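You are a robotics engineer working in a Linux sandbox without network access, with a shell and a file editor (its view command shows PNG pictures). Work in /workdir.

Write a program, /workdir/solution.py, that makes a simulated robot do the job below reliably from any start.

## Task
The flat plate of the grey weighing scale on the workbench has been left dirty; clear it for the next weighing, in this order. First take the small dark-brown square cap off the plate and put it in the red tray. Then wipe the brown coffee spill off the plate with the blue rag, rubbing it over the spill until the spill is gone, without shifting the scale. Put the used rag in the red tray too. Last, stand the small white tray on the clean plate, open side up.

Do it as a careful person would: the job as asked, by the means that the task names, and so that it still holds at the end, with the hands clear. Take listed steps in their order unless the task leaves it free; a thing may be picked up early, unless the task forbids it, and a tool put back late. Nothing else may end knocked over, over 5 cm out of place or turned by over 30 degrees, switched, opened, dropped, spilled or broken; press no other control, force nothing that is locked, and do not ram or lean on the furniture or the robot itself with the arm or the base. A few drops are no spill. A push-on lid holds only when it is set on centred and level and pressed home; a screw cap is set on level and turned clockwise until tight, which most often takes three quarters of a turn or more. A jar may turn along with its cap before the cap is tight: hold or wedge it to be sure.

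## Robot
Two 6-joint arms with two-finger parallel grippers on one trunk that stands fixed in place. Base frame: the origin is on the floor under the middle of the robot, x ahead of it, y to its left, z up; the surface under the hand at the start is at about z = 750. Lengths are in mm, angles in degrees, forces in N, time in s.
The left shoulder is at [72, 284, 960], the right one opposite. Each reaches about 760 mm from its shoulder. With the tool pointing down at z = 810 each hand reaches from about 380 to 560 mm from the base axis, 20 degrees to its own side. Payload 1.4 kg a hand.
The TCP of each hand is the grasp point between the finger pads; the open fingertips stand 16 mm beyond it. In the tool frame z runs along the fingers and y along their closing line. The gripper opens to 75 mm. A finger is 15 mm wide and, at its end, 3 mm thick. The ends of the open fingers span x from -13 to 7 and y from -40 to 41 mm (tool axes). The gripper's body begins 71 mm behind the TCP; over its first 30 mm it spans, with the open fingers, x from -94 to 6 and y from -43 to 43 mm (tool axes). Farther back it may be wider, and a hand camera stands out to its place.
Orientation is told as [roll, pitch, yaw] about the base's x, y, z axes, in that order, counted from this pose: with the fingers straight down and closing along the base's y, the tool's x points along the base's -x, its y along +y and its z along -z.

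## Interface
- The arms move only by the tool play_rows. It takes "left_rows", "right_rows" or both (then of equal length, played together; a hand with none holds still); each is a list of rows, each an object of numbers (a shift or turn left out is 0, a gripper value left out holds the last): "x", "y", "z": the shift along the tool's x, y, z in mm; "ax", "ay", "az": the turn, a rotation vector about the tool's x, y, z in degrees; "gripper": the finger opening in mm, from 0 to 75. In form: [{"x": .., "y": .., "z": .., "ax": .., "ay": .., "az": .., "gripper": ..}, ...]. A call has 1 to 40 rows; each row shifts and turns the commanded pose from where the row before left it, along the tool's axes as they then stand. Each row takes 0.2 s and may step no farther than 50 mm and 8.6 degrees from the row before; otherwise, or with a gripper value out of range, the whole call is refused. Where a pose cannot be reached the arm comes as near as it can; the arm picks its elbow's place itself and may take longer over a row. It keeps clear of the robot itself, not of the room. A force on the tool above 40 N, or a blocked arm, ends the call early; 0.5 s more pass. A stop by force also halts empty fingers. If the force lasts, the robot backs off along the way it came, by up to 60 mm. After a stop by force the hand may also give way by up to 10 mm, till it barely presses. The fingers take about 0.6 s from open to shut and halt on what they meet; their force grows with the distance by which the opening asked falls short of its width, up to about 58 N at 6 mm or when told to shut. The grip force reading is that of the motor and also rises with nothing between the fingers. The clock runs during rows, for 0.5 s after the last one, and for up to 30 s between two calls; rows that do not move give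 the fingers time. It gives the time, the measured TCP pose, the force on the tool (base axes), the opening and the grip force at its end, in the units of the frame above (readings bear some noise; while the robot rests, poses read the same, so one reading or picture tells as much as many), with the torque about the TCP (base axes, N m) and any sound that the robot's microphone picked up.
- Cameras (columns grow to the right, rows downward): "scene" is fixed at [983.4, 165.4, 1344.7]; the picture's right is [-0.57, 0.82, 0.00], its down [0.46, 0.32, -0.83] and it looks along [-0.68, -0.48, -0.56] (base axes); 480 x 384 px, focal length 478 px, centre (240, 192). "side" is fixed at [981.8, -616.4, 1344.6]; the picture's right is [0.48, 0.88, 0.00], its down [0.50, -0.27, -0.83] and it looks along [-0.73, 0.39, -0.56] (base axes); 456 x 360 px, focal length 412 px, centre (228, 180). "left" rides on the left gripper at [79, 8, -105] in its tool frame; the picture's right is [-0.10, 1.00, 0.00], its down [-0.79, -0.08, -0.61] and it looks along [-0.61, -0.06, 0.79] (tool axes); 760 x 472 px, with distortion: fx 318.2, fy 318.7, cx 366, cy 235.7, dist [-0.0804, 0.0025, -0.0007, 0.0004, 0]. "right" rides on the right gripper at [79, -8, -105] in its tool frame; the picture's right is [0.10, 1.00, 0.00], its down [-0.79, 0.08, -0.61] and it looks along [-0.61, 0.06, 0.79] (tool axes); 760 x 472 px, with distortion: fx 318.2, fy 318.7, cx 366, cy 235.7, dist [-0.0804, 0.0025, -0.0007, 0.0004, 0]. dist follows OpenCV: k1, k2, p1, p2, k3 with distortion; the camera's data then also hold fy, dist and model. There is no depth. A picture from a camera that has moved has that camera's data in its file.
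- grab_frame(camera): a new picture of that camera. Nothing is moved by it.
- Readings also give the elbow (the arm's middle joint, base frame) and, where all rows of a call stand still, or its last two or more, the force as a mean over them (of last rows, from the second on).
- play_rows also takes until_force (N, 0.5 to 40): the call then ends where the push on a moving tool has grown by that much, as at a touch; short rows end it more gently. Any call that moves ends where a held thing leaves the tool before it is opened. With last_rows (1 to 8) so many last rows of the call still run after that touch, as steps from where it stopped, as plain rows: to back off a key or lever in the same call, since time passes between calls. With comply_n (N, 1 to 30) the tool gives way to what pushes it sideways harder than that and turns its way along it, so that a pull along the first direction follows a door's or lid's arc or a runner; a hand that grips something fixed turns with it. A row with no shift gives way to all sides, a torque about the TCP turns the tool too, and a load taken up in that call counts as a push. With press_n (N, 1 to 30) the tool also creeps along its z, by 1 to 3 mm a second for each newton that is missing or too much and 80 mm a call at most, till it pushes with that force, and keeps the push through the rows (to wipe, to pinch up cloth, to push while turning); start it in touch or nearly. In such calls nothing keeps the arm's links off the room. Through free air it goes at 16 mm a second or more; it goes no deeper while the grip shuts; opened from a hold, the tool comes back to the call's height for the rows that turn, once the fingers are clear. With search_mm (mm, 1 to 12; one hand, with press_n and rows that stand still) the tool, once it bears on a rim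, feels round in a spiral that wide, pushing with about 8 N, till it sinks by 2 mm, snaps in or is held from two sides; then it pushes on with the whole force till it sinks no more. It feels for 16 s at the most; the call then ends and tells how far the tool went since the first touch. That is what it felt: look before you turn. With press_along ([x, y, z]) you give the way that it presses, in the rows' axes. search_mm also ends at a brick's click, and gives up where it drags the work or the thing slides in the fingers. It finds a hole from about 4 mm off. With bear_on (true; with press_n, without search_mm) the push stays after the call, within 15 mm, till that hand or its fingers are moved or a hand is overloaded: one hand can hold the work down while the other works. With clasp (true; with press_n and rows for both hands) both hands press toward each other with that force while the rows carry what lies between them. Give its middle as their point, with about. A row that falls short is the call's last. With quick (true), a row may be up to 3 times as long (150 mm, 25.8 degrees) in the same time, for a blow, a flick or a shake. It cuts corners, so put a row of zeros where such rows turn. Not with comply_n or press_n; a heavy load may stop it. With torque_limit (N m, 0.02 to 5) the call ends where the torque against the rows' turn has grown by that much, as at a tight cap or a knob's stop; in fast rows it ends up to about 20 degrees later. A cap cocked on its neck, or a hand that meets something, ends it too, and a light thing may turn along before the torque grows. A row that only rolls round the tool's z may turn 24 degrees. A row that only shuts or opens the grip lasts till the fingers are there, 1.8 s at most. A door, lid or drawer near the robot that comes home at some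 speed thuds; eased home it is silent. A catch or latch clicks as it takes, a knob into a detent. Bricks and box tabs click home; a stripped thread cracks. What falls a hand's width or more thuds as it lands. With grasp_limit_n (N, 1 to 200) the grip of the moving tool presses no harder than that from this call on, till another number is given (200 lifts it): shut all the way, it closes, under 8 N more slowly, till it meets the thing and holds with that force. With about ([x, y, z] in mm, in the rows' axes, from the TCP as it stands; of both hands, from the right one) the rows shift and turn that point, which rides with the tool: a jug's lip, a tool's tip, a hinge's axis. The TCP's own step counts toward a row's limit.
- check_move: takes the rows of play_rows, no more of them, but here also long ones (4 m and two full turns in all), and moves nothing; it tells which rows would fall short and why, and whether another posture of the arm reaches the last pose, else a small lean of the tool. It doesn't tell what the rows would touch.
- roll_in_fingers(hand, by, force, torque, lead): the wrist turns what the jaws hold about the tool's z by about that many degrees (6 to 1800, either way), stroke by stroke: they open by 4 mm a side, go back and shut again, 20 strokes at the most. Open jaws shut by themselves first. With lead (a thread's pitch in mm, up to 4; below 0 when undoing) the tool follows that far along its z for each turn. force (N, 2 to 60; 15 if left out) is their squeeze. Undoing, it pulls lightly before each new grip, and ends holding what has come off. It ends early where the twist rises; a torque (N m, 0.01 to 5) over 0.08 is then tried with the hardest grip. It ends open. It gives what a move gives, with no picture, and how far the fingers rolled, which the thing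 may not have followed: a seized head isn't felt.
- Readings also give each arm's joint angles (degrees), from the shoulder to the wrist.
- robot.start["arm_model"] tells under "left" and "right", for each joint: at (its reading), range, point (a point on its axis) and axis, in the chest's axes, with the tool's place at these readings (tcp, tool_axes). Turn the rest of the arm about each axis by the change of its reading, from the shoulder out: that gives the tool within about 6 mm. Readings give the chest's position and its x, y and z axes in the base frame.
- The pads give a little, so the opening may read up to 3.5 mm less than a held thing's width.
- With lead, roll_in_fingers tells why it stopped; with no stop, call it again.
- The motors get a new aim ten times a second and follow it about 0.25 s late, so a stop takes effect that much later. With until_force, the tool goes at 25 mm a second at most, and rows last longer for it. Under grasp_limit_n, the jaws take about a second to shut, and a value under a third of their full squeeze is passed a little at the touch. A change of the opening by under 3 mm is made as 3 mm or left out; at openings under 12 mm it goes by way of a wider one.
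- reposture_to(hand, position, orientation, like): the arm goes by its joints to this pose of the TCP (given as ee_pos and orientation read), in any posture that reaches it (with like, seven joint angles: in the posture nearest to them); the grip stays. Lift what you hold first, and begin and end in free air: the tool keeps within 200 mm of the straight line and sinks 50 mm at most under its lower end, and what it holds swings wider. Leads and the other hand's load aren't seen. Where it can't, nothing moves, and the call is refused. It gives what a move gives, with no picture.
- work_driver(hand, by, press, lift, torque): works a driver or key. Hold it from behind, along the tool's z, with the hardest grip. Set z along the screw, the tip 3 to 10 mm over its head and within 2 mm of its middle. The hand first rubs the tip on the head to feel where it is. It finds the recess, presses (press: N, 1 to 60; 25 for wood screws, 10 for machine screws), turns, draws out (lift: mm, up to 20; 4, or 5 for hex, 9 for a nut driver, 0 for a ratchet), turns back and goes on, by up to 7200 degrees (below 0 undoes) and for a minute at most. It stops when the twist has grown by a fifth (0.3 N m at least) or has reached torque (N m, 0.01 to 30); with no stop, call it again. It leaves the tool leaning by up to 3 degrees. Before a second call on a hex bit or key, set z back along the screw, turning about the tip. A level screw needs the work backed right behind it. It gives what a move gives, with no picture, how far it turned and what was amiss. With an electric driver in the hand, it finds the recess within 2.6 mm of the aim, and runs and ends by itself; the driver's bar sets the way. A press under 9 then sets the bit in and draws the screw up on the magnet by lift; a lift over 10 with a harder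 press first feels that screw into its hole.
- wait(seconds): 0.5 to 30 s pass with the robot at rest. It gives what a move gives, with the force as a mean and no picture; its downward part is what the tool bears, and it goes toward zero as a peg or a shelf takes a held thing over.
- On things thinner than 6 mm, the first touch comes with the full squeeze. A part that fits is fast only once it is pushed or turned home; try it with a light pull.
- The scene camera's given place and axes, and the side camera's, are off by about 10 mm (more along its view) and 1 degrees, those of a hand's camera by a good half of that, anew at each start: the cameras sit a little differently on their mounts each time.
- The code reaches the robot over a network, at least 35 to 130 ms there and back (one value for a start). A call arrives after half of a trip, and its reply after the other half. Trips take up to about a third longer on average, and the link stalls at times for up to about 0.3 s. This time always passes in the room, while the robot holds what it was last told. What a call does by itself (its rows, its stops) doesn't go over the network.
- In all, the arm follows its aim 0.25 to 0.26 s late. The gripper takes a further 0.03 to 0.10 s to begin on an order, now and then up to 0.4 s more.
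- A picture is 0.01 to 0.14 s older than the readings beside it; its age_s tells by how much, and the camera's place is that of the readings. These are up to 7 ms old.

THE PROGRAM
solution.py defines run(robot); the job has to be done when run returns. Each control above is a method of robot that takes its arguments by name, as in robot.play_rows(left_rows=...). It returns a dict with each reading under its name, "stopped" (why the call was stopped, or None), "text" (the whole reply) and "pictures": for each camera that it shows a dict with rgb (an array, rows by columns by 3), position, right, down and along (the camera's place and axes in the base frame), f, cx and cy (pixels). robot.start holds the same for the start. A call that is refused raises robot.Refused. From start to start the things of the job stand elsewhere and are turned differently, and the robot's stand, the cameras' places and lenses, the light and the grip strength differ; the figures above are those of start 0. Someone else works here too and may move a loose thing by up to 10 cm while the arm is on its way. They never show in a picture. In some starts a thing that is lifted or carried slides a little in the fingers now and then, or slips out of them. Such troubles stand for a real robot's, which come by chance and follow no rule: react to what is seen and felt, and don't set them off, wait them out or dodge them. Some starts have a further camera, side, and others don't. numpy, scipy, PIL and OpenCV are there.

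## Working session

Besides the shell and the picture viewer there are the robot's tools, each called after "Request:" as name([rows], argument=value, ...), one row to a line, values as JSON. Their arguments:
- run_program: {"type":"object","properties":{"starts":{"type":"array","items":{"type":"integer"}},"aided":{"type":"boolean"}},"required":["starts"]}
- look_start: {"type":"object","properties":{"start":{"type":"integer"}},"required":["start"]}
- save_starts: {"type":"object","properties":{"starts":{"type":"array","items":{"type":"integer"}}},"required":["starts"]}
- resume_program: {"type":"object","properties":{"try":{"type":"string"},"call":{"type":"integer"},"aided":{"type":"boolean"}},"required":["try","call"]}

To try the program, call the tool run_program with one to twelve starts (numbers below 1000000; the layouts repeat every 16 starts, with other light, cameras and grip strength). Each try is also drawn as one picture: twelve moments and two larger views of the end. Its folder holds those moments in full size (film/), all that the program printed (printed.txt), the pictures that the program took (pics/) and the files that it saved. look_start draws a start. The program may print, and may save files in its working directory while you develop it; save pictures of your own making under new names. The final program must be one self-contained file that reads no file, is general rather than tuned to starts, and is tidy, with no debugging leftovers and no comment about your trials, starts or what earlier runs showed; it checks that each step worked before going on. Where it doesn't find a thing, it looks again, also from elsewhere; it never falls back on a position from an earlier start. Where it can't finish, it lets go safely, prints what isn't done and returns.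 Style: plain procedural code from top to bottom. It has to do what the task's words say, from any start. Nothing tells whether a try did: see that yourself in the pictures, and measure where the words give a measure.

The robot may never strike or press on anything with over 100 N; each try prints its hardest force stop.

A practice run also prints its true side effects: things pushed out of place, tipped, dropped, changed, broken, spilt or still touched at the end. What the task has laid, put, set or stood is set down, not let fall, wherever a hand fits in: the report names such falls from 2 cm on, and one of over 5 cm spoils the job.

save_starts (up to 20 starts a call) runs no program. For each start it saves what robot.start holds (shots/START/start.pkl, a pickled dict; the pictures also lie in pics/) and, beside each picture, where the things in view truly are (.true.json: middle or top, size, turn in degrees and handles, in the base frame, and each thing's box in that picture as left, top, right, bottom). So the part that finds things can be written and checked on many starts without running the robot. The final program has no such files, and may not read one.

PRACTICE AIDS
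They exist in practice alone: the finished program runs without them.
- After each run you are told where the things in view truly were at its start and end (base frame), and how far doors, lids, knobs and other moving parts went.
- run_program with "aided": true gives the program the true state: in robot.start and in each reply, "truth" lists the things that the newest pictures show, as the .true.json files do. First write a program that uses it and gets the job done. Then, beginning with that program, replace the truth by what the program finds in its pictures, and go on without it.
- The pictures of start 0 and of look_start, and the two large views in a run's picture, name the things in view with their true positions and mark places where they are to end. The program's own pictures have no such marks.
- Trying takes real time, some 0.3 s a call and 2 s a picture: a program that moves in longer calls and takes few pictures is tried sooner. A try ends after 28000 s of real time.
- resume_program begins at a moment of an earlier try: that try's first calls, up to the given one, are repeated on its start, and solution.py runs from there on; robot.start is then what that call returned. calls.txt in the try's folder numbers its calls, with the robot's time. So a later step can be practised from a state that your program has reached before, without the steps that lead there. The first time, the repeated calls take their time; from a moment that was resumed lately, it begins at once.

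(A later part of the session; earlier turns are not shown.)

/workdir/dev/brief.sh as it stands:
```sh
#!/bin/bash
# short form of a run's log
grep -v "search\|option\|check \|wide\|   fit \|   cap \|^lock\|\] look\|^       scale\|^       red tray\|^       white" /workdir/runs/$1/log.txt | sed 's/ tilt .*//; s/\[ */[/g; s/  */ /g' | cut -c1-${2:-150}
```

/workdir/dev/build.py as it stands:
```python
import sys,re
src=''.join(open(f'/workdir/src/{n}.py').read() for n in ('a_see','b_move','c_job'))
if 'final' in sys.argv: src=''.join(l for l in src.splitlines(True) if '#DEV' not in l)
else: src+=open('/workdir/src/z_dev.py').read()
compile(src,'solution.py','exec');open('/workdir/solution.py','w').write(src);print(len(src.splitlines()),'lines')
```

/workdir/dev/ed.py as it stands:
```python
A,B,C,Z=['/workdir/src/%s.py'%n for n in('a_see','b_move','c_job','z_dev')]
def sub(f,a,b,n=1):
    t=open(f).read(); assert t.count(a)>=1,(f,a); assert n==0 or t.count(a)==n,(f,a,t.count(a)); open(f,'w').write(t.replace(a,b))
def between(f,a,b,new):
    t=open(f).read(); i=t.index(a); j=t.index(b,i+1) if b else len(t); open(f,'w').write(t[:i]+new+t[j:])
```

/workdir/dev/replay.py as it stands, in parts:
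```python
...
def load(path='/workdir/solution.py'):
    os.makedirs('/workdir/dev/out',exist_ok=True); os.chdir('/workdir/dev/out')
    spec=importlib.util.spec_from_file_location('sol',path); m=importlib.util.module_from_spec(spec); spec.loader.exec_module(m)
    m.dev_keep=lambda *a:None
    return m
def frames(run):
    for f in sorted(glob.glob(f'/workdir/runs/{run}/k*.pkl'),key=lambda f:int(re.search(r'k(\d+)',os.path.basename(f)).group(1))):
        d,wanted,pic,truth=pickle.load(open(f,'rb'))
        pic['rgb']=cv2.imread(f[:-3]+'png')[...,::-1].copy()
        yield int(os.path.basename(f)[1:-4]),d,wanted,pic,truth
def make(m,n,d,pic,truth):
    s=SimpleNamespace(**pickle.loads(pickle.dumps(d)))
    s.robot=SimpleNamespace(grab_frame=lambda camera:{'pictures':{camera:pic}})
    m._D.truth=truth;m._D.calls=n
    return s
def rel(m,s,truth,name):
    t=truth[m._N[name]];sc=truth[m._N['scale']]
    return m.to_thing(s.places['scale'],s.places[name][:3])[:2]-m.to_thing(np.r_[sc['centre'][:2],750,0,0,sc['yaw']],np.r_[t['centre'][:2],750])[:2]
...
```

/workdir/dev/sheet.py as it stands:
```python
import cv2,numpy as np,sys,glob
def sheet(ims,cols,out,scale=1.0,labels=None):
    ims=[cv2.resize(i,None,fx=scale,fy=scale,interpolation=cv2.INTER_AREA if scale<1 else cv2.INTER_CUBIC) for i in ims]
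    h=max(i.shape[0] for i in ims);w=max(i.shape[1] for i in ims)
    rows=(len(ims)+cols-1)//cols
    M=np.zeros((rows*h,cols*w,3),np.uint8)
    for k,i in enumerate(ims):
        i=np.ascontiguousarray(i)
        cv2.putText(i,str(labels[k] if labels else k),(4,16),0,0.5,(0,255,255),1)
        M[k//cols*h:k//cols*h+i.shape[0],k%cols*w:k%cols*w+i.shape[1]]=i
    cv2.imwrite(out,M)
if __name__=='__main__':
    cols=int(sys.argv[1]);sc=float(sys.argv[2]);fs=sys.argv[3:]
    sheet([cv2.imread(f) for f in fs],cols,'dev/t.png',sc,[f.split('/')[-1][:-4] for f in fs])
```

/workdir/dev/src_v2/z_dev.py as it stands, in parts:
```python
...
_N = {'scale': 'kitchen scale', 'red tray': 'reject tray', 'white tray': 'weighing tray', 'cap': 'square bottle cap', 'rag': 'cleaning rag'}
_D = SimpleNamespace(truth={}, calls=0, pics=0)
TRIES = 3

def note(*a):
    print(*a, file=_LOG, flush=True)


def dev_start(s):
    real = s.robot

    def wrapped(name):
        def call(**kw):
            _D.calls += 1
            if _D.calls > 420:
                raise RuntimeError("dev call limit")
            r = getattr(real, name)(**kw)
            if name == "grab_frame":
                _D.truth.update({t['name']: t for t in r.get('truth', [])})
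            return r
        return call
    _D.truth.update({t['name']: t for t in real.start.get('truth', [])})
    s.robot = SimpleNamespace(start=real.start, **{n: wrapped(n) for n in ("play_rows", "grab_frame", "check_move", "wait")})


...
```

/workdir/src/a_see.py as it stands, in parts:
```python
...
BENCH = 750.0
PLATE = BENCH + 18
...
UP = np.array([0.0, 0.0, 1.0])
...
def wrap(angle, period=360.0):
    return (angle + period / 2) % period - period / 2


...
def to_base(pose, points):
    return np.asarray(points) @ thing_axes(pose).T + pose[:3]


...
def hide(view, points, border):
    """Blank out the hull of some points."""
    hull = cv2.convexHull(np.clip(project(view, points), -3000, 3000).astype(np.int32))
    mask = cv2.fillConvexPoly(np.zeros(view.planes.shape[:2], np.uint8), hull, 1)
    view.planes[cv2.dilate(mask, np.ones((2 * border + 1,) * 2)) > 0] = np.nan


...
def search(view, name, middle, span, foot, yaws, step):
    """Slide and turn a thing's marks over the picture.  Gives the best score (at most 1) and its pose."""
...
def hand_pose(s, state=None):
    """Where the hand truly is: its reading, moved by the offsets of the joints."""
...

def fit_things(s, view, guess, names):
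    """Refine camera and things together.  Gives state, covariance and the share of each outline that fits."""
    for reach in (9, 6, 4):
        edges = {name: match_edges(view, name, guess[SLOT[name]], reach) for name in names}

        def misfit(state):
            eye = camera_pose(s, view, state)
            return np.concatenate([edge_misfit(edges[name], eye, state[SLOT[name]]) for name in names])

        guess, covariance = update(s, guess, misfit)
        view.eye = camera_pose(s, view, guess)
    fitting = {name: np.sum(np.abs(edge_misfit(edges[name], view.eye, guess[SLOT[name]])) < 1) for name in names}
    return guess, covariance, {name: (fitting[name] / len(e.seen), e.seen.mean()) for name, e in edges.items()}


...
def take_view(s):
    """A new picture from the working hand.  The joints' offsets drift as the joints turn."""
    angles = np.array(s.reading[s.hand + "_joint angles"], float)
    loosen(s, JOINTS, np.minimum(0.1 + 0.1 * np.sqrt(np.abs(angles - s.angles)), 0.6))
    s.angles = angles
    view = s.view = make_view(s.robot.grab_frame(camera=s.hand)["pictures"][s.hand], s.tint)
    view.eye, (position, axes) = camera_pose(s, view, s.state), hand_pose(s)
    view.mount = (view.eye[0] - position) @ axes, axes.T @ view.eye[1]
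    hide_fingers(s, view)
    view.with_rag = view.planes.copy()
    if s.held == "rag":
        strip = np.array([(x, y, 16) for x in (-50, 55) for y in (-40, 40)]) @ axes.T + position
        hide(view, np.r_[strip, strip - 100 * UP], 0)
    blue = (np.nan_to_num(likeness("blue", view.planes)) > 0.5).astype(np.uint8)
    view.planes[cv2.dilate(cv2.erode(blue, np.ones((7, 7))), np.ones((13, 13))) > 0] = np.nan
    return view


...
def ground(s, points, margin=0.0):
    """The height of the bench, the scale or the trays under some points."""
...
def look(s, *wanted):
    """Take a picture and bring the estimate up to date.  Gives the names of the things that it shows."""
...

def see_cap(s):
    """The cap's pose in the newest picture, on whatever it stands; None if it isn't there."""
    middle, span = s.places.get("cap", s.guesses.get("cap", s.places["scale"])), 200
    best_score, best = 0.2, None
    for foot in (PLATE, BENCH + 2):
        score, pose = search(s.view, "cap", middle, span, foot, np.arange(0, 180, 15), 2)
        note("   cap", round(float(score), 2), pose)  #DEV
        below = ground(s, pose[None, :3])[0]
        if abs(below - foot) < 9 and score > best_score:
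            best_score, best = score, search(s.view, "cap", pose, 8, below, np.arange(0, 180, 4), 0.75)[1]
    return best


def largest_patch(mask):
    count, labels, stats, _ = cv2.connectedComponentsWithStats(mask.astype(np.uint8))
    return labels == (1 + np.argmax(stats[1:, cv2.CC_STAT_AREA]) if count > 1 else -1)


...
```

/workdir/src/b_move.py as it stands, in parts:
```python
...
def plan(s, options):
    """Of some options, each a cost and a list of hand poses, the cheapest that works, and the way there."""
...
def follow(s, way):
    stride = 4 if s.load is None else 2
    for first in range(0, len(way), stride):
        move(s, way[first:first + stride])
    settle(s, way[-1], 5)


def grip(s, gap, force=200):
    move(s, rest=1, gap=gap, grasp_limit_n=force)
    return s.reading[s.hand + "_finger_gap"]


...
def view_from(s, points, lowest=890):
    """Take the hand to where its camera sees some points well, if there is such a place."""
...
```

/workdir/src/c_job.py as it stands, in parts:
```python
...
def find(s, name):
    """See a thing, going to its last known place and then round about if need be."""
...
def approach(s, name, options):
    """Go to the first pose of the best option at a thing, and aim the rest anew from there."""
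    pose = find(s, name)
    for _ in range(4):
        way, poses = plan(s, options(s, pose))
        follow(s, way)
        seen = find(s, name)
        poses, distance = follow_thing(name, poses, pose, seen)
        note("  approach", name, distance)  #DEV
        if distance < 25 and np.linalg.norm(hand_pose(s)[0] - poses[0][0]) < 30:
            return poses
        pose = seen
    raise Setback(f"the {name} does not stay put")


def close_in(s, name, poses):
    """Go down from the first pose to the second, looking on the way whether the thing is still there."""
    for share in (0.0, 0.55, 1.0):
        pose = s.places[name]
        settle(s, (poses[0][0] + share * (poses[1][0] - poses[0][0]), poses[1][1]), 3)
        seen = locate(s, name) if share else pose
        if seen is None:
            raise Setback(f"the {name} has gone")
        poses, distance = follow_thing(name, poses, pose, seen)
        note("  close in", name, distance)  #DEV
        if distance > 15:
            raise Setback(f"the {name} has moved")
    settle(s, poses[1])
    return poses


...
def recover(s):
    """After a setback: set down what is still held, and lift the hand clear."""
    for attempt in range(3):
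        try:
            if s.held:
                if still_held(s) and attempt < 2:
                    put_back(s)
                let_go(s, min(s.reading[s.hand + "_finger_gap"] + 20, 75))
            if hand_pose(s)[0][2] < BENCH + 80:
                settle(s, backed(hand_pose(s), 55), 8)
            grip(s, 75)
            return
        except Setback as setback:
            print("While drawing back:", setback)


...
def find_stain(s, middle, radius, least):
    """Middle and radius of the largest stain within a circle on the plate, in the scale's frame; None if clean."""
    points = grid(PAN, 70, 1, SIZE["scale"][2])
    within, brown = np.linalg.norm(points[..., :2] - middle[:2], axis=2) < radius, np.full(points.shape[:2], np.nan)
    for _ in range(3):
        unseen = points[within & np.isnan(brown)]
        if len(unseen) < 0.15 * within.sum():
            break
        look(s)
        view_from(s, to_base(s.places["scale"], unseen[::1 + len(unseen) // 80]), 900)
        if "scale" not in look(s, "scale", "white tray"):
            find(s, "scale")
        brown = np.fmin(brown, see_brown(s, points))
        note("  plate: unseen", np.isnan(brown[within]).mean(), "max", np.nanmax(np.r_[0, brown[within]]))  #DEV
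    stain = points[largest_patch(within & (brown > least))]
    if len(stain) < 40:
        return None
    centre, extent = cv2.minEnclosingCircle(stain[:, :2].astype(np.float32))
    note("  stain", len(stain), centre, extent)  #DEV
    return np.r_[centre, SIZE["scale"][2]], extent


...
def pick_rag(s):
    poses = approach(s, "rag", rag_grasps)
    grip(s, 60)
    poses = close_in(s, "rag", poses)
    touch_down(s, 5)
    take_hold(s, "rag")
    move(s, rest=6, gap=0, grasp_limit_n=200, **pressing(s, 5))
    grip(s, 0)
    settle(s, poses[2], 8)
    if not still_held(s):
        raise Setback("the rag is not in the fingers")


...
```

```bash
cd /workdir; grep -n "approach\|close in\|!!!!\|=====\|   rag \[" runs/014_start4/log.txt | sed 's/\[ */[/g; s/  */ /g; s/ tilt.*//' | cut -c1-150; echo; grep -n "approach\|!!!!\|=====" runs/014_start6/log.txt
```

```text
5:===== find the scale
25:===== put the cap in the red tray
67: approach cap 3.684713582183812
70: close in cap 0.0
81: close in cap 2.136001656433502
92: close in cap 7.799624191429889
122: approach red tray 9.720741930033991
142:===== wipe the plate and put the rag in the red tray
186: rag [246. -389.8 750. 0. 0. 3. ] err [-11. -1.8 0. ] yaw 3.0 rel [-1.4 0.5 -1.9]
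199: rag [246.6 -390.9 750. 0. 0. 87. ] err [-10.4 -2.9 0. ] yaw -3.0 rel [-2.3 2. -1.8]
200: approach rag 9.469032074987316
203: close in rag 0.0
214: rag [248.4 -388.8 750. 0. 0. 6. ] err [-8.6 -0.8 0. ] yaw 6.0 rel [-4.2 -0. -1.7]
215: close in rag 15.106942149956074
216:!!!!! the rag has moved
219:===== wipe the plate and put the rag in the red tray
289: rag [244.5 -388.2 750. 0. 0. 0. ] err [-12.5 -0.2 0. ] yaw 0.0 rel [-0.8 1.1 -1.8]
302: rag [243.4 -391.3 750. 0. 0. 87. ] err [-13.6 -3.3 0. ] yaw -3.0 rel [0.2 4.2 -1.8]
303: approach rag 7.3584340586827235
307: close in rag 0.0
318: rag [246.6 -387.8 750. 0. 0. 6. ] err [-10.4 0.2 0. ] yaw 6.0 rel [-3.1 0.7 -1.8]
319: close in rag 17.048484915631985
320:!!!!! the rag has moved
323:===== wipe the plate and put the rag in the red tray
417: rag [244.6 -386.7 750. 0. 0. 0. ] err [-12.4 1.3 0. ] yaw 0.0 rel [-0.7 0.6 -1.7]
430: rag [244.4 -388.4 750. 0. 0. 87. ] err [-12.6 -0.4 0. ] yaw -3.0 rel [-0.6 2.3 -1.7]
431: approach rag 5.784438617578197
435: close in rag 0.0
446: rag [250.3 -390.3 750. 0. 0. 3. ] err [-6.7 -2.3 0. ] yaw 3.0 rel [-6.5 4.1 -1.5]
447: close in rag 14.459186740565759
457: rag [252.9 -392.5 750. 0. 0. 0. ] err [-4.1 -4.5 0. ] yaw 0.0 rel [-9.1 6.3 -1.5]
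458: close in rag 7.48285671794177
488: approach scale 0.148412002358706
542: approach scale 0.06880841337068344
597: approach red tray 1.2254333851365895
622: approach red tray 0.6293083559197667
647: approach red tray 0.1716963747577884
672: approach red tray 5.848512331969228
673:!!!!! the red tray does not stay put

5:===== find the scale
25:===== put the cap in the red tray
68:  approach cap 7.06242668986208
128:  approach red tray 1.2024676058878598
148:===== wipe the plate and put the rag in the red tray
208:  approach rag 5.6252942852200905
261:  approach scale 0.9886783827777723
313:  approach scale 0.19561639033181974
367:  approach red tray 3.3014795558479983
393:  approach red tray 2.1286757842128026
419:  approach red tray 4.72220046180181
445:  approach red tray 4.3674464011869905
446:!!!!! the red tray does not stay put
459:===== wipe the plate and put the rag in the red tray
553:  approach rag 0.0
605:  approach red tray 1.3630219915519102
648:===== stand the white tray on the plate
680:  approach white tray 0.9167289505350642
```

```bash
cd /workdir && sed -n 565,625p runs/014_start4/log.txt | sed 's/\[ */[/g; s/  */ /g; s/ tilt.*//' | cut -c1-190; sed -n 70,122p runs/014_start4/log.txt | grep -v "search\|option\|check" | sed 's/\[ */[/g; s/  */ /g; s/ tilt.*//' | cut -c1-190
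```

```text
 wide red tray 0.74 0.45 [240.6 -237.7 750. 0. 0. 177. ]
 search red tray 0.73 (array([240.6, -237.7, 750.1, 0. , -0. , -2.4]), False)
 search white tray 0.84 (array([610.8, -235.4, 750. , -0.2, -0. , 128.8]), False)
 fit {'scale': array([0.2, 0.2]), 'red tray': array([0.8, 0.8]), 'white tray': array([1., 1.])}
 [172] look ['scale', 'red tray', 'white tray'] dq [-0.6 -0.9 0. 1.4 1.8 -1.4 1.2] tcp err [-15.2 -3.1 -1.9] mount [-0.3 -0.5 -0. 4.1 -1. 3.6]
 scale [437.6 -319.1 749.9 0.3 0.6 179.7] err [-12.4 0.9 -0.1] yaw -0.3 rel [0. 0. 0.]
 red tray [240. -239.3 750.1 0. 0. -2.4] err [-13. 1.7 0.1] yaw -0.4 rel [1. 0.3 -2.2]
 white tray [612.1 -236.9 750. -0.2 -0. 128.9] err [-10.9 0.1 0. ] yaw -0.1 rel [-1. -0.2 1.4]
 option 0.0 0.11 [237.5 -249.2 788.1] [184.7 16. -171.8 -18.4 0. 0. -0. ]
 check 0 0 7 14 every row is in reach
 [174] 226.1 move [303.8 -246.6 896. ] [25.5 -0.4 0.5 -0. ] off [-1.3 -2.4 -2.7] F [5.1, 1.9, 0.6] gap 3.1 9.9 
 [175] 228.1 move [237.6 -247.4 895.3] [-18.6 0.4 -0.2 -0. ] off [-0.1 -1.8 -0.3] F [3.4, 1.7, 0.0] gap 3.1 9.7 
 search scale 0.31 (array([433.6, -321.1, 749.9, 0.3, 0.6, 179.7]), False)
 wide red tray 0.03 0.45 [202.5 -236.8 750. 0. 0. 15. ]
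 search red tray 0.02 None
 search white tray 0.0 None
 fit {'scale': array([0.3, 0.3])}
 [176] look ['scale'] dq [-0.6 -0.4 0. 0.8 1.8 -1.6 0.8] tcp err [-11.9 0.3 -0.1] mount [-0.3 -0.5 -0.1 4. -1. 3.7]
 scale [437.8 -319. 749.9 0.3 0.5 179.7] err [-12.2 1. -0.1] yaw -0.3 rel [0. 0. 0.]
 option -7.01 0.0 [389.7 -262.8 890. ] [331.8 6.4 -69.9 82.2 0. 0. -0. ]
 check 0 0 7 8 every row is in reach
 [178] 231.2 move [322.9 -252.2 893.5] [38.2 -0.1 -0.4 0. ] off [2.5 2.4 -0.9] F [-4.6, -2.2, -1.2] gap 3.1 9.2 
 [179] 233.2 move [388.2 -261.3 888.1] [82.1 0.1 -0.1 -0. ] off [1.5 -1.5 1.9] F [-2.3, 0.2, -0.3] gap 3.1 9.4 
 search scale 0.22 (array([435.8, -317. , 749.9, 0.3, 0.5, 175.7]), False)
 wide red tray 0.69 0.45 [242.7 -241.8 750. 0. 0. 177. ]
 search red tray 0.71 (array([244.2, -241.3, 750.1, 0. , -0. , -2.3]), False)
 search white tray 0.82 (array([614.2, -238.6, 750. , -0.2, -0. , 129. ]), False)
 fit {'scale': array([0.2, 0.3]), 'red tray': array([0.8, 0.8]), 'white tray': array([0.9, 0.9])}
 [180] look ['scale', 'red tray', 'white tray'] dq [-0.3 -0.8 0. 1.2 1.9 -1.4 1.1] tcp err [-14.7 -1.2 -1.1] mount [-0.3 -0.5 -0.1 3.9 -0.9 3.7]
 scale [438. -318.9 749.9 0.3 0.5 179.7] err [-12. 1.1 -0.1] yaw -0.3 rel [0. 0. 0.]
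 red tray [240.3 -240.2 750.1 0. 0. -2.2] err [-12.7 0.8 0.1] yaw -0.2 rel [1.1 1.3 -2.1]
 white tray [612.4 -236.5 750. -0.2 -0. 129.1] err [-10.6 0.5 0. ] yaw 0.1 rel [-0.9 -0.3 1.3]
 approach red tray 1.2254333851365895
 option 0.0 0.16 [237.8 -250.1 788.1] [184.7 15.7 -171.8 -17.9 0. 0. -0. ]
 check 0 0 7 14 every row is in reach
 [182] 236.0 move [304. -249.8 892.9] [25.9 0.1 0.5 0. ] off [-3.1 0.7 -0.4] F [4.9, 0.9, 0.6] gap 3.1 9.6 
 [183] 237.8 move [238.3 -250. 895.1] [-17.4 0.1 -0.2 -0. ] off [-0.5 -0.1 -0.1] F [3.1, 1.5, 1.0] gap 3.1 9.5 
 search scale 0.3 (array([436. , -318.9, 749.9, 0.3, 0.5, 179.7]), False)
 wide red tray 0.04 0.45 [247.8 -240.2 750. 0. 0. 177. ]
 search red tray 0.03 None
 search white tray 0.0 None
 fit {'scale': array([0.3, 0.3])}
 [184] look ['scale'] dq [-0.4 -0.5 0. 0.7 2. -1.5 1. ] tcp err [-12.3 1. 0.4] mount [-0.3 -0.4 -0.1 3.9 -0.9 3.8]
 scale [438.2 -318.8 749.9 0.3 0.5 179.7] err [-11.8 1.2 -0.1] yaw -0.3 rel [0. 0. 0.]
 option -7.01 0.0 [389.8 -264.2 890. ] [331.7 6.2 -69.9 82.2 0. 0. -0. ]
 check 0 0 7 8 every row is in reach
 [186] 240.9 move [322.3 -253.8 891.8] [38.3 -0. -0.2 0. ] off [3.1 1.5 0.6] F [-5.0, -1.5, -0.6] gap 3.1 9.7 
 [187] 242.9 move [389.5 -262.9 890.1] [82.3 -0.1 -0.2 0. ] off [0.3 -1.4 -0.1] F [1.4, 0.9, -0.4] gap 3.1 9.0 
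 search scale 0.23 (array([440.2, -316.8, 749.9, 0.3, 0.5, 179.7]), False)
 wide red tray 0.69 0.45 [242.9 -240.1 750. 0. 0. 177. ]
 search red tray 0.7 (array([242.4, -240.1, 750.1, 0. , 0. , -2.2]), False)
 search white tray 0.85 (array([614.5, -234.5, 750. , -0.2, -0. , 129. ]), False)
 fit {'scale': array([0.2, 0.3]), 'red tray': array([0.8, 0.8]), 'white tray': array([0.9, 0.9])}
 [188] look ['scale', 'red tray', 'white tray'] dq [-0.4 -0.8 0. 1.1 2. -1.4 1.1] tcp err [-14.6 -1.5 -0.8] mount [-0.3 -0.4 -0.1 3.9 -0.9 3.8]
 scale [438.3 -318.8 749.9 0.3 0.5 179.7] err [-11.7 1.2 -0.1] yaw -0.3 rel [0. 0. 0.]
 red tray [240.7 -240.3 750.1 0. 0. -2. ] err [-12.3 0.7 0.1] yaw -0.0 rel [0.9 1.5 -2. ]
 white tray [612.9 -236.2 750. -0.2 -0. 129.3] err [-10.1 0.8 0. ] yaw 0.3 rel [-1.2 -0.4 1.3]
 approach red tray 0.6293083559197667
 option 0.0 0.15 [238.3 -250.2 788.1] [185.1 15.6 -171.8 -17.7 0. 0. 0. ]
 check 0 0 7 14 every row is in reach
 [190] 245.8 move [304.9 -251.4 892.1] [26.5 -0. 0.8 -0. ] off [-2.9 1.3 1. ] F [2.9, 1.0, -0.7] gap 3.1 9.0 
 close in cap 0.0
 [18] 20.6 move [384.2 -317.6 822.7] [-24.6 0.2 0.2 0. ] off [-1.2 -1.4 -1.3] F [0.3, 0.3, 2.1] gap 55.9 0.1 
 fit {'scale': array([0.8, 0.8])}
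 [19] look ['scale'] dq [-0.7 0.9 0. -1. 2.1 -1.7 -1.8] tcp err [-5.2 0.1 -0.2] mount [-0.4 -0.6 0. 4.4 -1.3 2.9]
 scale [443.7 -317.4 750.2 0.2 0.4 182.7] err [-6.3 2.6 0.2] yaw 2.7 rel [0. 0. 0.]
 cap 0.69 [383.7 -320.3 768. 0. 0. 150. ]
 cap 0.77 [391.7 -326.3 752. 0. 0. 150. ]
 cap [383.7 -321.1 768.2 0. 0. 152. ] err [-10.3 -2.1 0.2] yaw 2.0 rel [4.2 1.8 -0.4]
 close in cap 2.136001656433502
 [20] 22.7 move [379.9 -318.2 791.6] [-24.4 0. 0.2 0. ] off [1.2 -1.5 0.6] F [0.1, 0.2, 1.5] gap 55.9 0.0 
 fit {'scale': array([0.7, 0.7])}
 [21] look ['scale'] dq [-0.4 0.8 0. -1.1 2.6 -1.6 -2. ] tcp err [-6.2 1.6 1. ] mount [-0.3 -0.6 0. 4.4 -1.3 2.9]
 scale [442.6 -317.4 750.2 0.2 0.4 182.9] err [-7.4 2.6 0.2] yaw 2.9 rel [0. 0. 0.]
 cap 0.73 [379.7 -317.1 768. 0. 0. 165. ]
 cap 0.65 [391.7 -325.1 752. 0. 0. 150. ]
 cap [379. -316.3 768.2 0. 0. 156. ] err [-15. 2.7 0.2] yaw 6.0 rel [7.6 -3.3 -0.5]
 close in cap 7.799624191429889
 [22] 24.4 move [375.1 -316.7 790.3] [-21.5 -0.2 0.6 -0. ] off [1.1 1.6 1.8] F [1.9, -0.8, 1.3] gap 55.9 0.1 
 [23] 25.2 move [374.6 -314.9 788.7] [-21.2 -0.4 0.4 -0. ] off [1.6 -0.3 3.5] F [3.7, -0.3, -1.0] gap 55.9 0.0 
 [24] 25.9 move [375.1 -315.8 789.9] [-20.8 -0.2 0.2 -0. ] off [1.1 0.7 2.3] F [7.1, 0.0, -2.8] gap 55.9 0.0 
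 [25] 26.7 move [374. -315.1 790.5] [-20.9 -0.3 0.4 -0. ] off [2.2 -0. 1.7] F [-0.8, -0.4, -1.2] gap 55.9 0.0 
 [26] 27.7 move [377.3 -315.1 794.1] [-21.3 0.4 -0.2 -0. ] off [-1.1 -0.1 -2. ] F [5.6, -0.3, -2.5] gap 55.9 0.0 
 [27] 29.9 move [377.6 -314.7 794.3] [-21.4 0.4 -0.3 -0. ] off F [0.3, 0.0, 0.1] gap 31.0 19.6 
 [28] 31.0 move [373.8 -314. 823.6] [-21.4 0.1 0.1 0. ] off [2.4 -1.2 2.4] F [0.6, -0.1, -2.8] gap 31.0 19.7 
 wide red tray 0.16 0.45 [243.5 -247.3 750. 0. 0. 0. ]
 fit {'scale': array([0.8, 0.8]), 'red tray': array([0.2, 0.2])}
 [29] look ['scale', 'red tray'] dq [-0.5 0.8 0. -0.7 2.3 -1.5 -1.7] tcp err [-7.1 1. -0.4] mount [-0.3 -0.6 0. 4.4 -1.3 2.9]
 scale [441.7 -317.6 750.2 0.2 0.4 182.6] err [-8.3 2.4 0.2] yaw 2.6 rel [0. 0. 0.]
 red tray [241.5 -247.4 749.8 -0.1 -0.1 0.6] err [-11.5 -6.4 -0.2] yaw 2.6 rel [-0.2 -0.4 -2.1]
 [31] 33.4 move [343.7 -281.7 829.1] [3.9 -0.4 0.2 -0. ] off [-5.1 3. -5.5] F [3.6, 0.9, -1.5] gap 31.0 19.7 
 [32] 35.2 move [300.5 -252.1 824.1] [30.3 -0.2 0.5 -0. ] off [0.2 0.6 1.2] F [4.8, 1.7, -1.1] gap 31.0 19.7 
 [33] 37.0 move [263.8 -231.7 829.3] [55.4 0.2 0.3 0. ] off [-2.9 -1.5 -2.4] F [3.1, 1.0, -1.0] gap 31.0 20.1 
 [34] 38.1 move [240.2 -226.9 828.2] [68.5 0.4 0.3 0. ] off [0.6 -0.4 -0.5] F [4.5, 1.4, 0.3] gap 31.0 19.6 
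 wide red tray 0.69 0.45 [251.5 -234.9 750. 0. 0. 0. ]
 fit {'scale': array([0.3, 0.4]), 'red tray': array([0.8, 0.8])}
 [35] look ['scale', 'red tray'] dq [-1. 0.2 0. 0.6 2. -1.6 0. ] tcp err [-12.1 -6.6 -2.6] mount [-0.2 -0.7 0. 4.6 -1.1 2.9]
 scale [438.4 -318.9 750.2 0.1 0.4 180.8] err [-11.6 1.1 0.2] yaw 0.8 rel [0. 0. 0.]
 red tray [242.4 -240.7 749.8 -0.1 -0.1 -1.7] err [-10.6 0.3 -0.2] yaw 0.3 rel [-2. -1.9 -2.1]
 approach red tray 9.720741930033991
```

```bash
cd /workdir && for r in runs/01[0-4]*; do echo -n "$r: "; awk '/put the cap/{f=1} f&&/^ +cap \[/{print} /approach red tray/{if(f)exit}' $r/log.txt | sed 's/.*yaw \([-0-9.]*\) rel \[ *\([-0-9.]*\) *\([-0-9.]*\).*/(\2,\3,\1)/' | tr '\n' ' '; echo; done; python3 dev/sheet.py 3 0.66 runs/014_start4/v019.jpg runs/014_start4/v021.jpg runs/014_start4/v176.jpg; ls runs/014_start4/v0[5-9]*
```

```text
runs/010_start0: (1.9,-0.6,5.0) (-0.,-1.1,5.0) (2.9,0.4,-1.0) (3.7,0.4,-1.0) (2.9,-0.8,3.0) 
runs/010_start1: 
runs/010_start15: (-0.2,0.4,-6.0) (-0.2,-0.,-6.0) (3.1,-0.3,2.0) (2.9,1.,6.0) (5.2,4.5,0.0) 
runs/010_start2: (-0.5,2.9,12.0) (0.5,3.6,12.0) (4.2,1.,0.0) (5.3,-1.2,8.0) (8.1,0.,4.0) 
runs/011_start1: 
runs/011_start2: (0.6,-0.9,8.0) (1.3,-0.2,4.0) (2.1,-1.6,4.0) (3.3,-1.2,4.0) (2.3,-0.2,8.0) 
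runs/012_start1: (1.1,1.8,1.0) (1.1,1.9,1.0) (2.,-0.5,-5.0) (1.5,-0.1,-5.0) (1.2,-0.3,-5.0) 
runs/013_start1: (-1.,-5.,-5.0) (-1.3,-4.1,-5.0) (-2.8,0.6,-5.0) (1.6,0.1,-5.0) (0.7,0.8,-5.0) 
runs/014_start3: (2.4,0.1,5.0) (2.6,0.1,5.0) (2.7,1.6,7.0) (3.3,-0.5,5.0) (8.4,0.3,5.0) 
runs/014_start4: (3.3,-1.2,-4.0) (3.8,-1.,-4.0) (3.4,1.,2.0) (4.2,1.8,2.0) (7.6,-3.3,6.0) 
runs/014_start5: (1.8,0.4,4.0) (2.3,0.5,4.0) (2.5,1.8,0.0) (4.3,1.1,0.0) (8.1,2.4,-4.0) 
runs/014_start6: (0.5,4.1,-6.0) (1.8,1.3,-6.0) (1.4,1.6,6.0) (2.8,2.2,0.0) (3.1,4.1,0.0) 
runs/014_start4/v050.jpg
runs/014_start4/v051.jpg
runs/014_start4/v056.jpg
runs/014_start4/v060.jpg
runs/014_start4/v065.jpg
runs/014_start4/v068.jpg
runs/014_start4/v072.jpg
runs/014_start4/v073.jpg
runs/014_start4/v077.jpg
runs/014_start4/v078.jpg
runs/014_start4/v083.jpg
runs/014_start4/v087.jpg
runs/014_start4/v093.jpg
runs/014_start4/v096.jpg
```

View /workdir/dev/t.png

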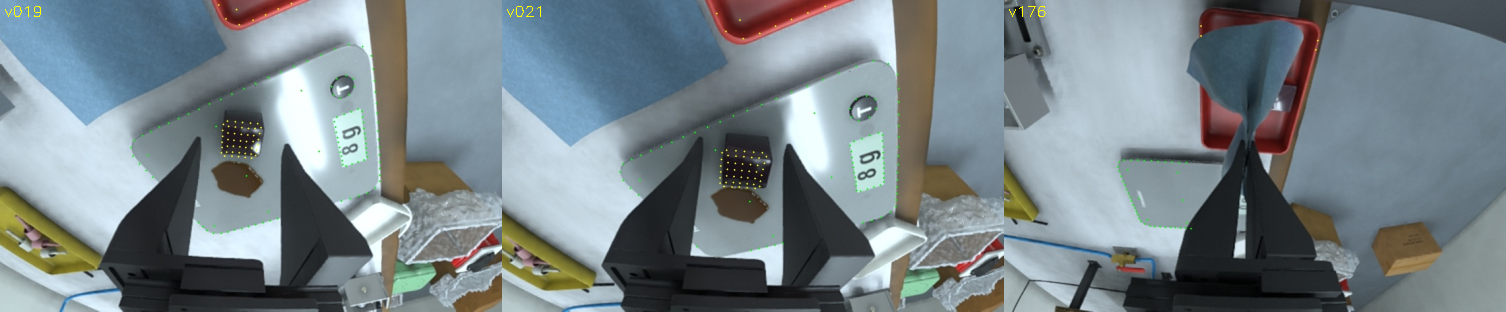

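```bash
cd /workdir && python3 - <<'EOF'
import sys; sys.path.insert(0,'dev')
from ed import *
sub(A,'''    if s.held == "rag":
        strip = np.array([(x, y, 16) for x in (-50, 55) for y in (-40, 40)]) @ axes.T + position
        hide(view, np.r_[strip, strip - 100 * UP], 0)
''','')
sub(A,'''def fit_things(''','''def hide_held_rag(s):
    """A used rag is not blue all over, so blank out all the room in which it hangs."""
    if s.held == "rag":
        position, axes = hand_pose(s)
        strip = np.array([(x, y, 16) for x in (-50, 55) for y in (-40, 40)]) @ axes.T + position
        hide(s.view, np.r_[strip, strip - 100 * UP], 0)


def fit_things(''')
sub(C,'''        look(s)
        view_from(s, to_base(s.places["scale"], unseen[::1 + len(unseen) // 80]), 900)
        if "scale" not in look(s, "scale", "white tray"):
            find(s, "scale")
''','''        look(s)
        hide_held_rag(s)
        view_from(s, to_base(s.places["scale"], unseen[::1 + len(unseen) // 80]), 900)
        if "scale" not in look(s, "scale", "white tray"):
            find(s, "scale")
        hide_held_rag(s)
''')
sub(C,'''        if distance < 25 and np.linalg.norm(hand_pose(s)[0] - poses[0][0]) < 30:
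            return poses
''','''        if distance < 25:
            if np.linalg.norm(hand_pose(s)[0] - poses[0][0]) > 30:
                follow(s, plan(s, [(0, poses)])[0])
            return poses
''')
sub(C,'if distance > 15:','if distance > (30 if name == "rag" else 15):')
between(A,'def see_cap(s):','def largest_patch','''def see_cap(s):
    """The cap's pose in the newest picture, on whatever it stands; None if it isn't there.

    Its sides look like its top, so its outline is matched a little lower down."""
    middle, best_score, best = s.places.get("cap", s.guesses.get("cap", s.places["scale"])), 0.2, None
    for foot in (PLATE, BENCH + 2):
        score, pose = search(s.view, "cap", middle, 200, foot - 7, np.arange(0, 180, 15), 2)
        note("   cap", round(float(score), 2), pose)  #DEV
        below = ground(s, pose[None, :3])[0]
        if abs(below - foot) < 9 and score > best_score:
            best_score, best = score, search(s.view, "cap", pose, 8, below - 7, np.arange(0, 180, 4), 0.75)[1]
            best[2] = below
    return best


''')
EOF
python3 dev/build.py; cat > dev/capcheck.py <<'EOF'
import sys; sys.path.insert(0,'/workdir/dev')
from replay import *
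m=load(); m.note=lambda *a:None
for run in sys.argv[1:]:
    out=[]
    for n,d,wanted,pic,truth in frames(run):
        if d.get('held') or 'scale' not in d['places']: 
            if d.get('held')=='cap': break
            continue
        s=make(m,n,d,pic,truth); m.look(s,*wanted); p=m.see_cap(s)
        if p is None or m._N['cap'] not in truth: out.append('-'); continue
        s.places['cap']=p
        out.append(f"{rel(m,s,truth,'cap')}{m.wrap(p[5]-truth[m._N['cap']]['yaw'],90):.0f}")
    print(run,*out)
EOF
python3 dev/capcheck.py 010_start0 010_start15 011_start2 013_start1 014_start3 014_start4 014_start5 014_start6
```

```text
1386 lines
010_start0 - - - - [-2.1 -0.7]9 [-0.6 -1.9]1 [0.4 3. ]11 [1.1 2. ]-1 [-0.3  1.3]3
010_start15 - - [-0.7 -3.4]-6 [-0.1 -1.3]4 [ 0.1 -2. ]4 [ 1.3 -2.2]20 [-0.6 -1.6]14 [-1.  -0.4]14
011_start2 [-0.1 -0.4]10 [ 1.3 -1.3]4 [-1.4 -0.9]8 [-0.7 -0.8]4 [ 2.8 -2.3]2 [-1.5 -1.6]4 [ 0.8 -1.5]0
013_start1 [0.8 1.8]3 [ 0.4 -5.3]-5 [-0.7 -5.4]-5 [-0.2 -3.1]3 [-2.8 -0.5]-5 [ 3.  -0.3]-5 [ 2.7 -0.1]-5
014_start3 - - - - - - [-1.8  4.1]5 [1.4 3.4]5 [-0.7  4.9]3 [-1.2  0.3]9 [ 2.7 -0.5]5
014_start4 [-0.2 -3.7]-4 [-0.2 -3.7]-4 [-0.2 -3.7]-4 [1.2 4.7]2 [1.1 4.8]6 [ 1.8 -1.6]2
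014_start5 - - [-2.2  0.1]0 [-1.  -0.2]4 [ 2.6 -0.5]8 [3.3 0.4]0 [3.3 1.7]-4
014_start6 [-3.8 -0.6]-10 [-6.1  0.6]-6 [-3.7 -2.8]-10 [ 0.4 -2.5]6 [ 0.1 -1.9]0 [-0.8 -0.5]4
```

```bash
cd /workdir && grep -h "plate: \|  stain\|rag in tray" runs/014_start[356]/log.txt | cut -c1-90; python3 dev/sheet.py 8 1.2 runs/014_start[3456]/s[0-9]*.png; dev/brief.sh 014_start3 | grep -n "gap [0-3]\.[0-9]" | head -5
```

```text
  plate: unseen 0.026560770783152138 max 0.10000002384185791
  stain 1951 (-1.7216495275497437, 32.68556594848633) 28.517610549926758
  plate: unseen 0.0 max 0.020633991807699203
  rag in tray 1516 0
  plate: unseen 0.1548727296399974 max 0.010997028090059757
  plate: unseen 0.07102402187357594 max 0.010997028090059757
  plate: unseen 0.10721958205845973 max 0.10000002384185791
  stain 1939 (-2.0, 34.0) 28.443023681640625
  plate: unseen 0.00288 max 0.02227461338043213
  rag in tray 1093 0
  plate: unseen 0.0 max 0.009085305035114288
  plate: unseen 0.12655426079031312 max 0.10000002384185791
  stain 1937 (-1.952380895614624, 33.733333587646484) 28.44431495666504
  plate: unseen 0.0 max 0.016140658408403397
  plate: unseen 0.3246533428813228 max 0.008161374367773533
  plate: unseen 0.0 max 0.008161374367773533
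  rag in tray 185 185
  rag in tray 1227 1
  plate: unseen 0.11913286895384415 max 0.01436291728168726
84: [92] 106.9 move [263.8 -393.6 767.1] [21.5 -0.6 -1.1 0. ] off F [-0.9, 0.0, 7.7] gap 3.2 9.3 press 
85: [93] 107.7 move [263.8 -393.6 767.1] [21.5 -0.6 -1.1 0. ] off F [-1.4, 0.7, 8.0] gap 3.2 9.5 
86: [94] 110.0 move [253.8 -386.4 882.3] [21.1 0.5 1. 0. ] off [3.6 -3.9 12.7] F [0.4, -0.2, -1.9] gap 3.2 9.9 
87: [95] 110.8 move [258.1 -388.7 896.2] [21.1 0.1 -0.4 -0. ] off [-0.8 -1.6 -1.2] F [0.4, 0.1, -1.5] gap 3.2 9.1 
88: [98] 114.1 move [388. -382.8 901. ] [8.1 0.2 -0.9 -0. ] off [1.1 4.5 -5.5] F [-6.8, 1.0, -0.7] gap 3.2 8.8 
```

View /workdir/dev/t.png

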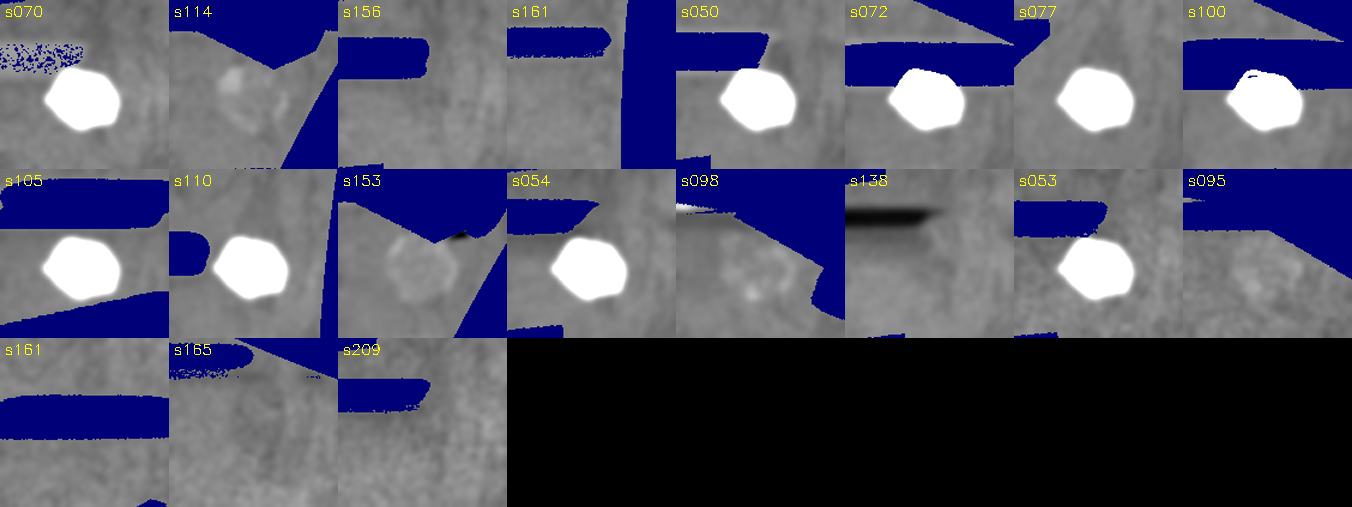

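```bash
cd /workdir && python3 - <<'EOF'
import sys; sys.path.insert(0,'dev')
from ed import *
sub(A,'foot - 7,','foot - 5,'); sub(A,'below - 7,','below - 5,')
sub(C,'''    grip(s, 0)
''','')
sub(C,'''            except Setback as setback:
                print(f"Setback while''','''            except (Setback, robot.Refused, np.linalg.LinAlgError) as setback:
                print(f"Setback while''')
sub(C,'''        except Setback as setback:
            print("While drawing''','''        except (Setback, s.robot.Refused) as setback:
            print("While drawing''')
sub(Z,'SimpleNamespace(start=real.start, ','SimpleNamespace(start=real.start, Refused=real.Refused, ')
sub(Z,'TRIES = 3','TRIES = 5'); sub(Z,'> 420','> 520')
EOF
python3 dev/build.py; python3 dev/capcheck.py 010_start15 014_start4
```

```text
1385 lines
010_start15 - - [-0.8 -2.1]-6 [-0.2 -0.6]4 [-0.7 -2.3]-6 [ 1.8 -1.7]20 [ 0.1 -0.8]14 [0.2 0.3]14
014_start4 [ 0.5 -3.2]-4 [ 0.5 -3.2]-4 [ 1.  -2.9]-4 [0.8 1.7]2 [1.6 4. ]2 [ 3.  -1.7]6
```

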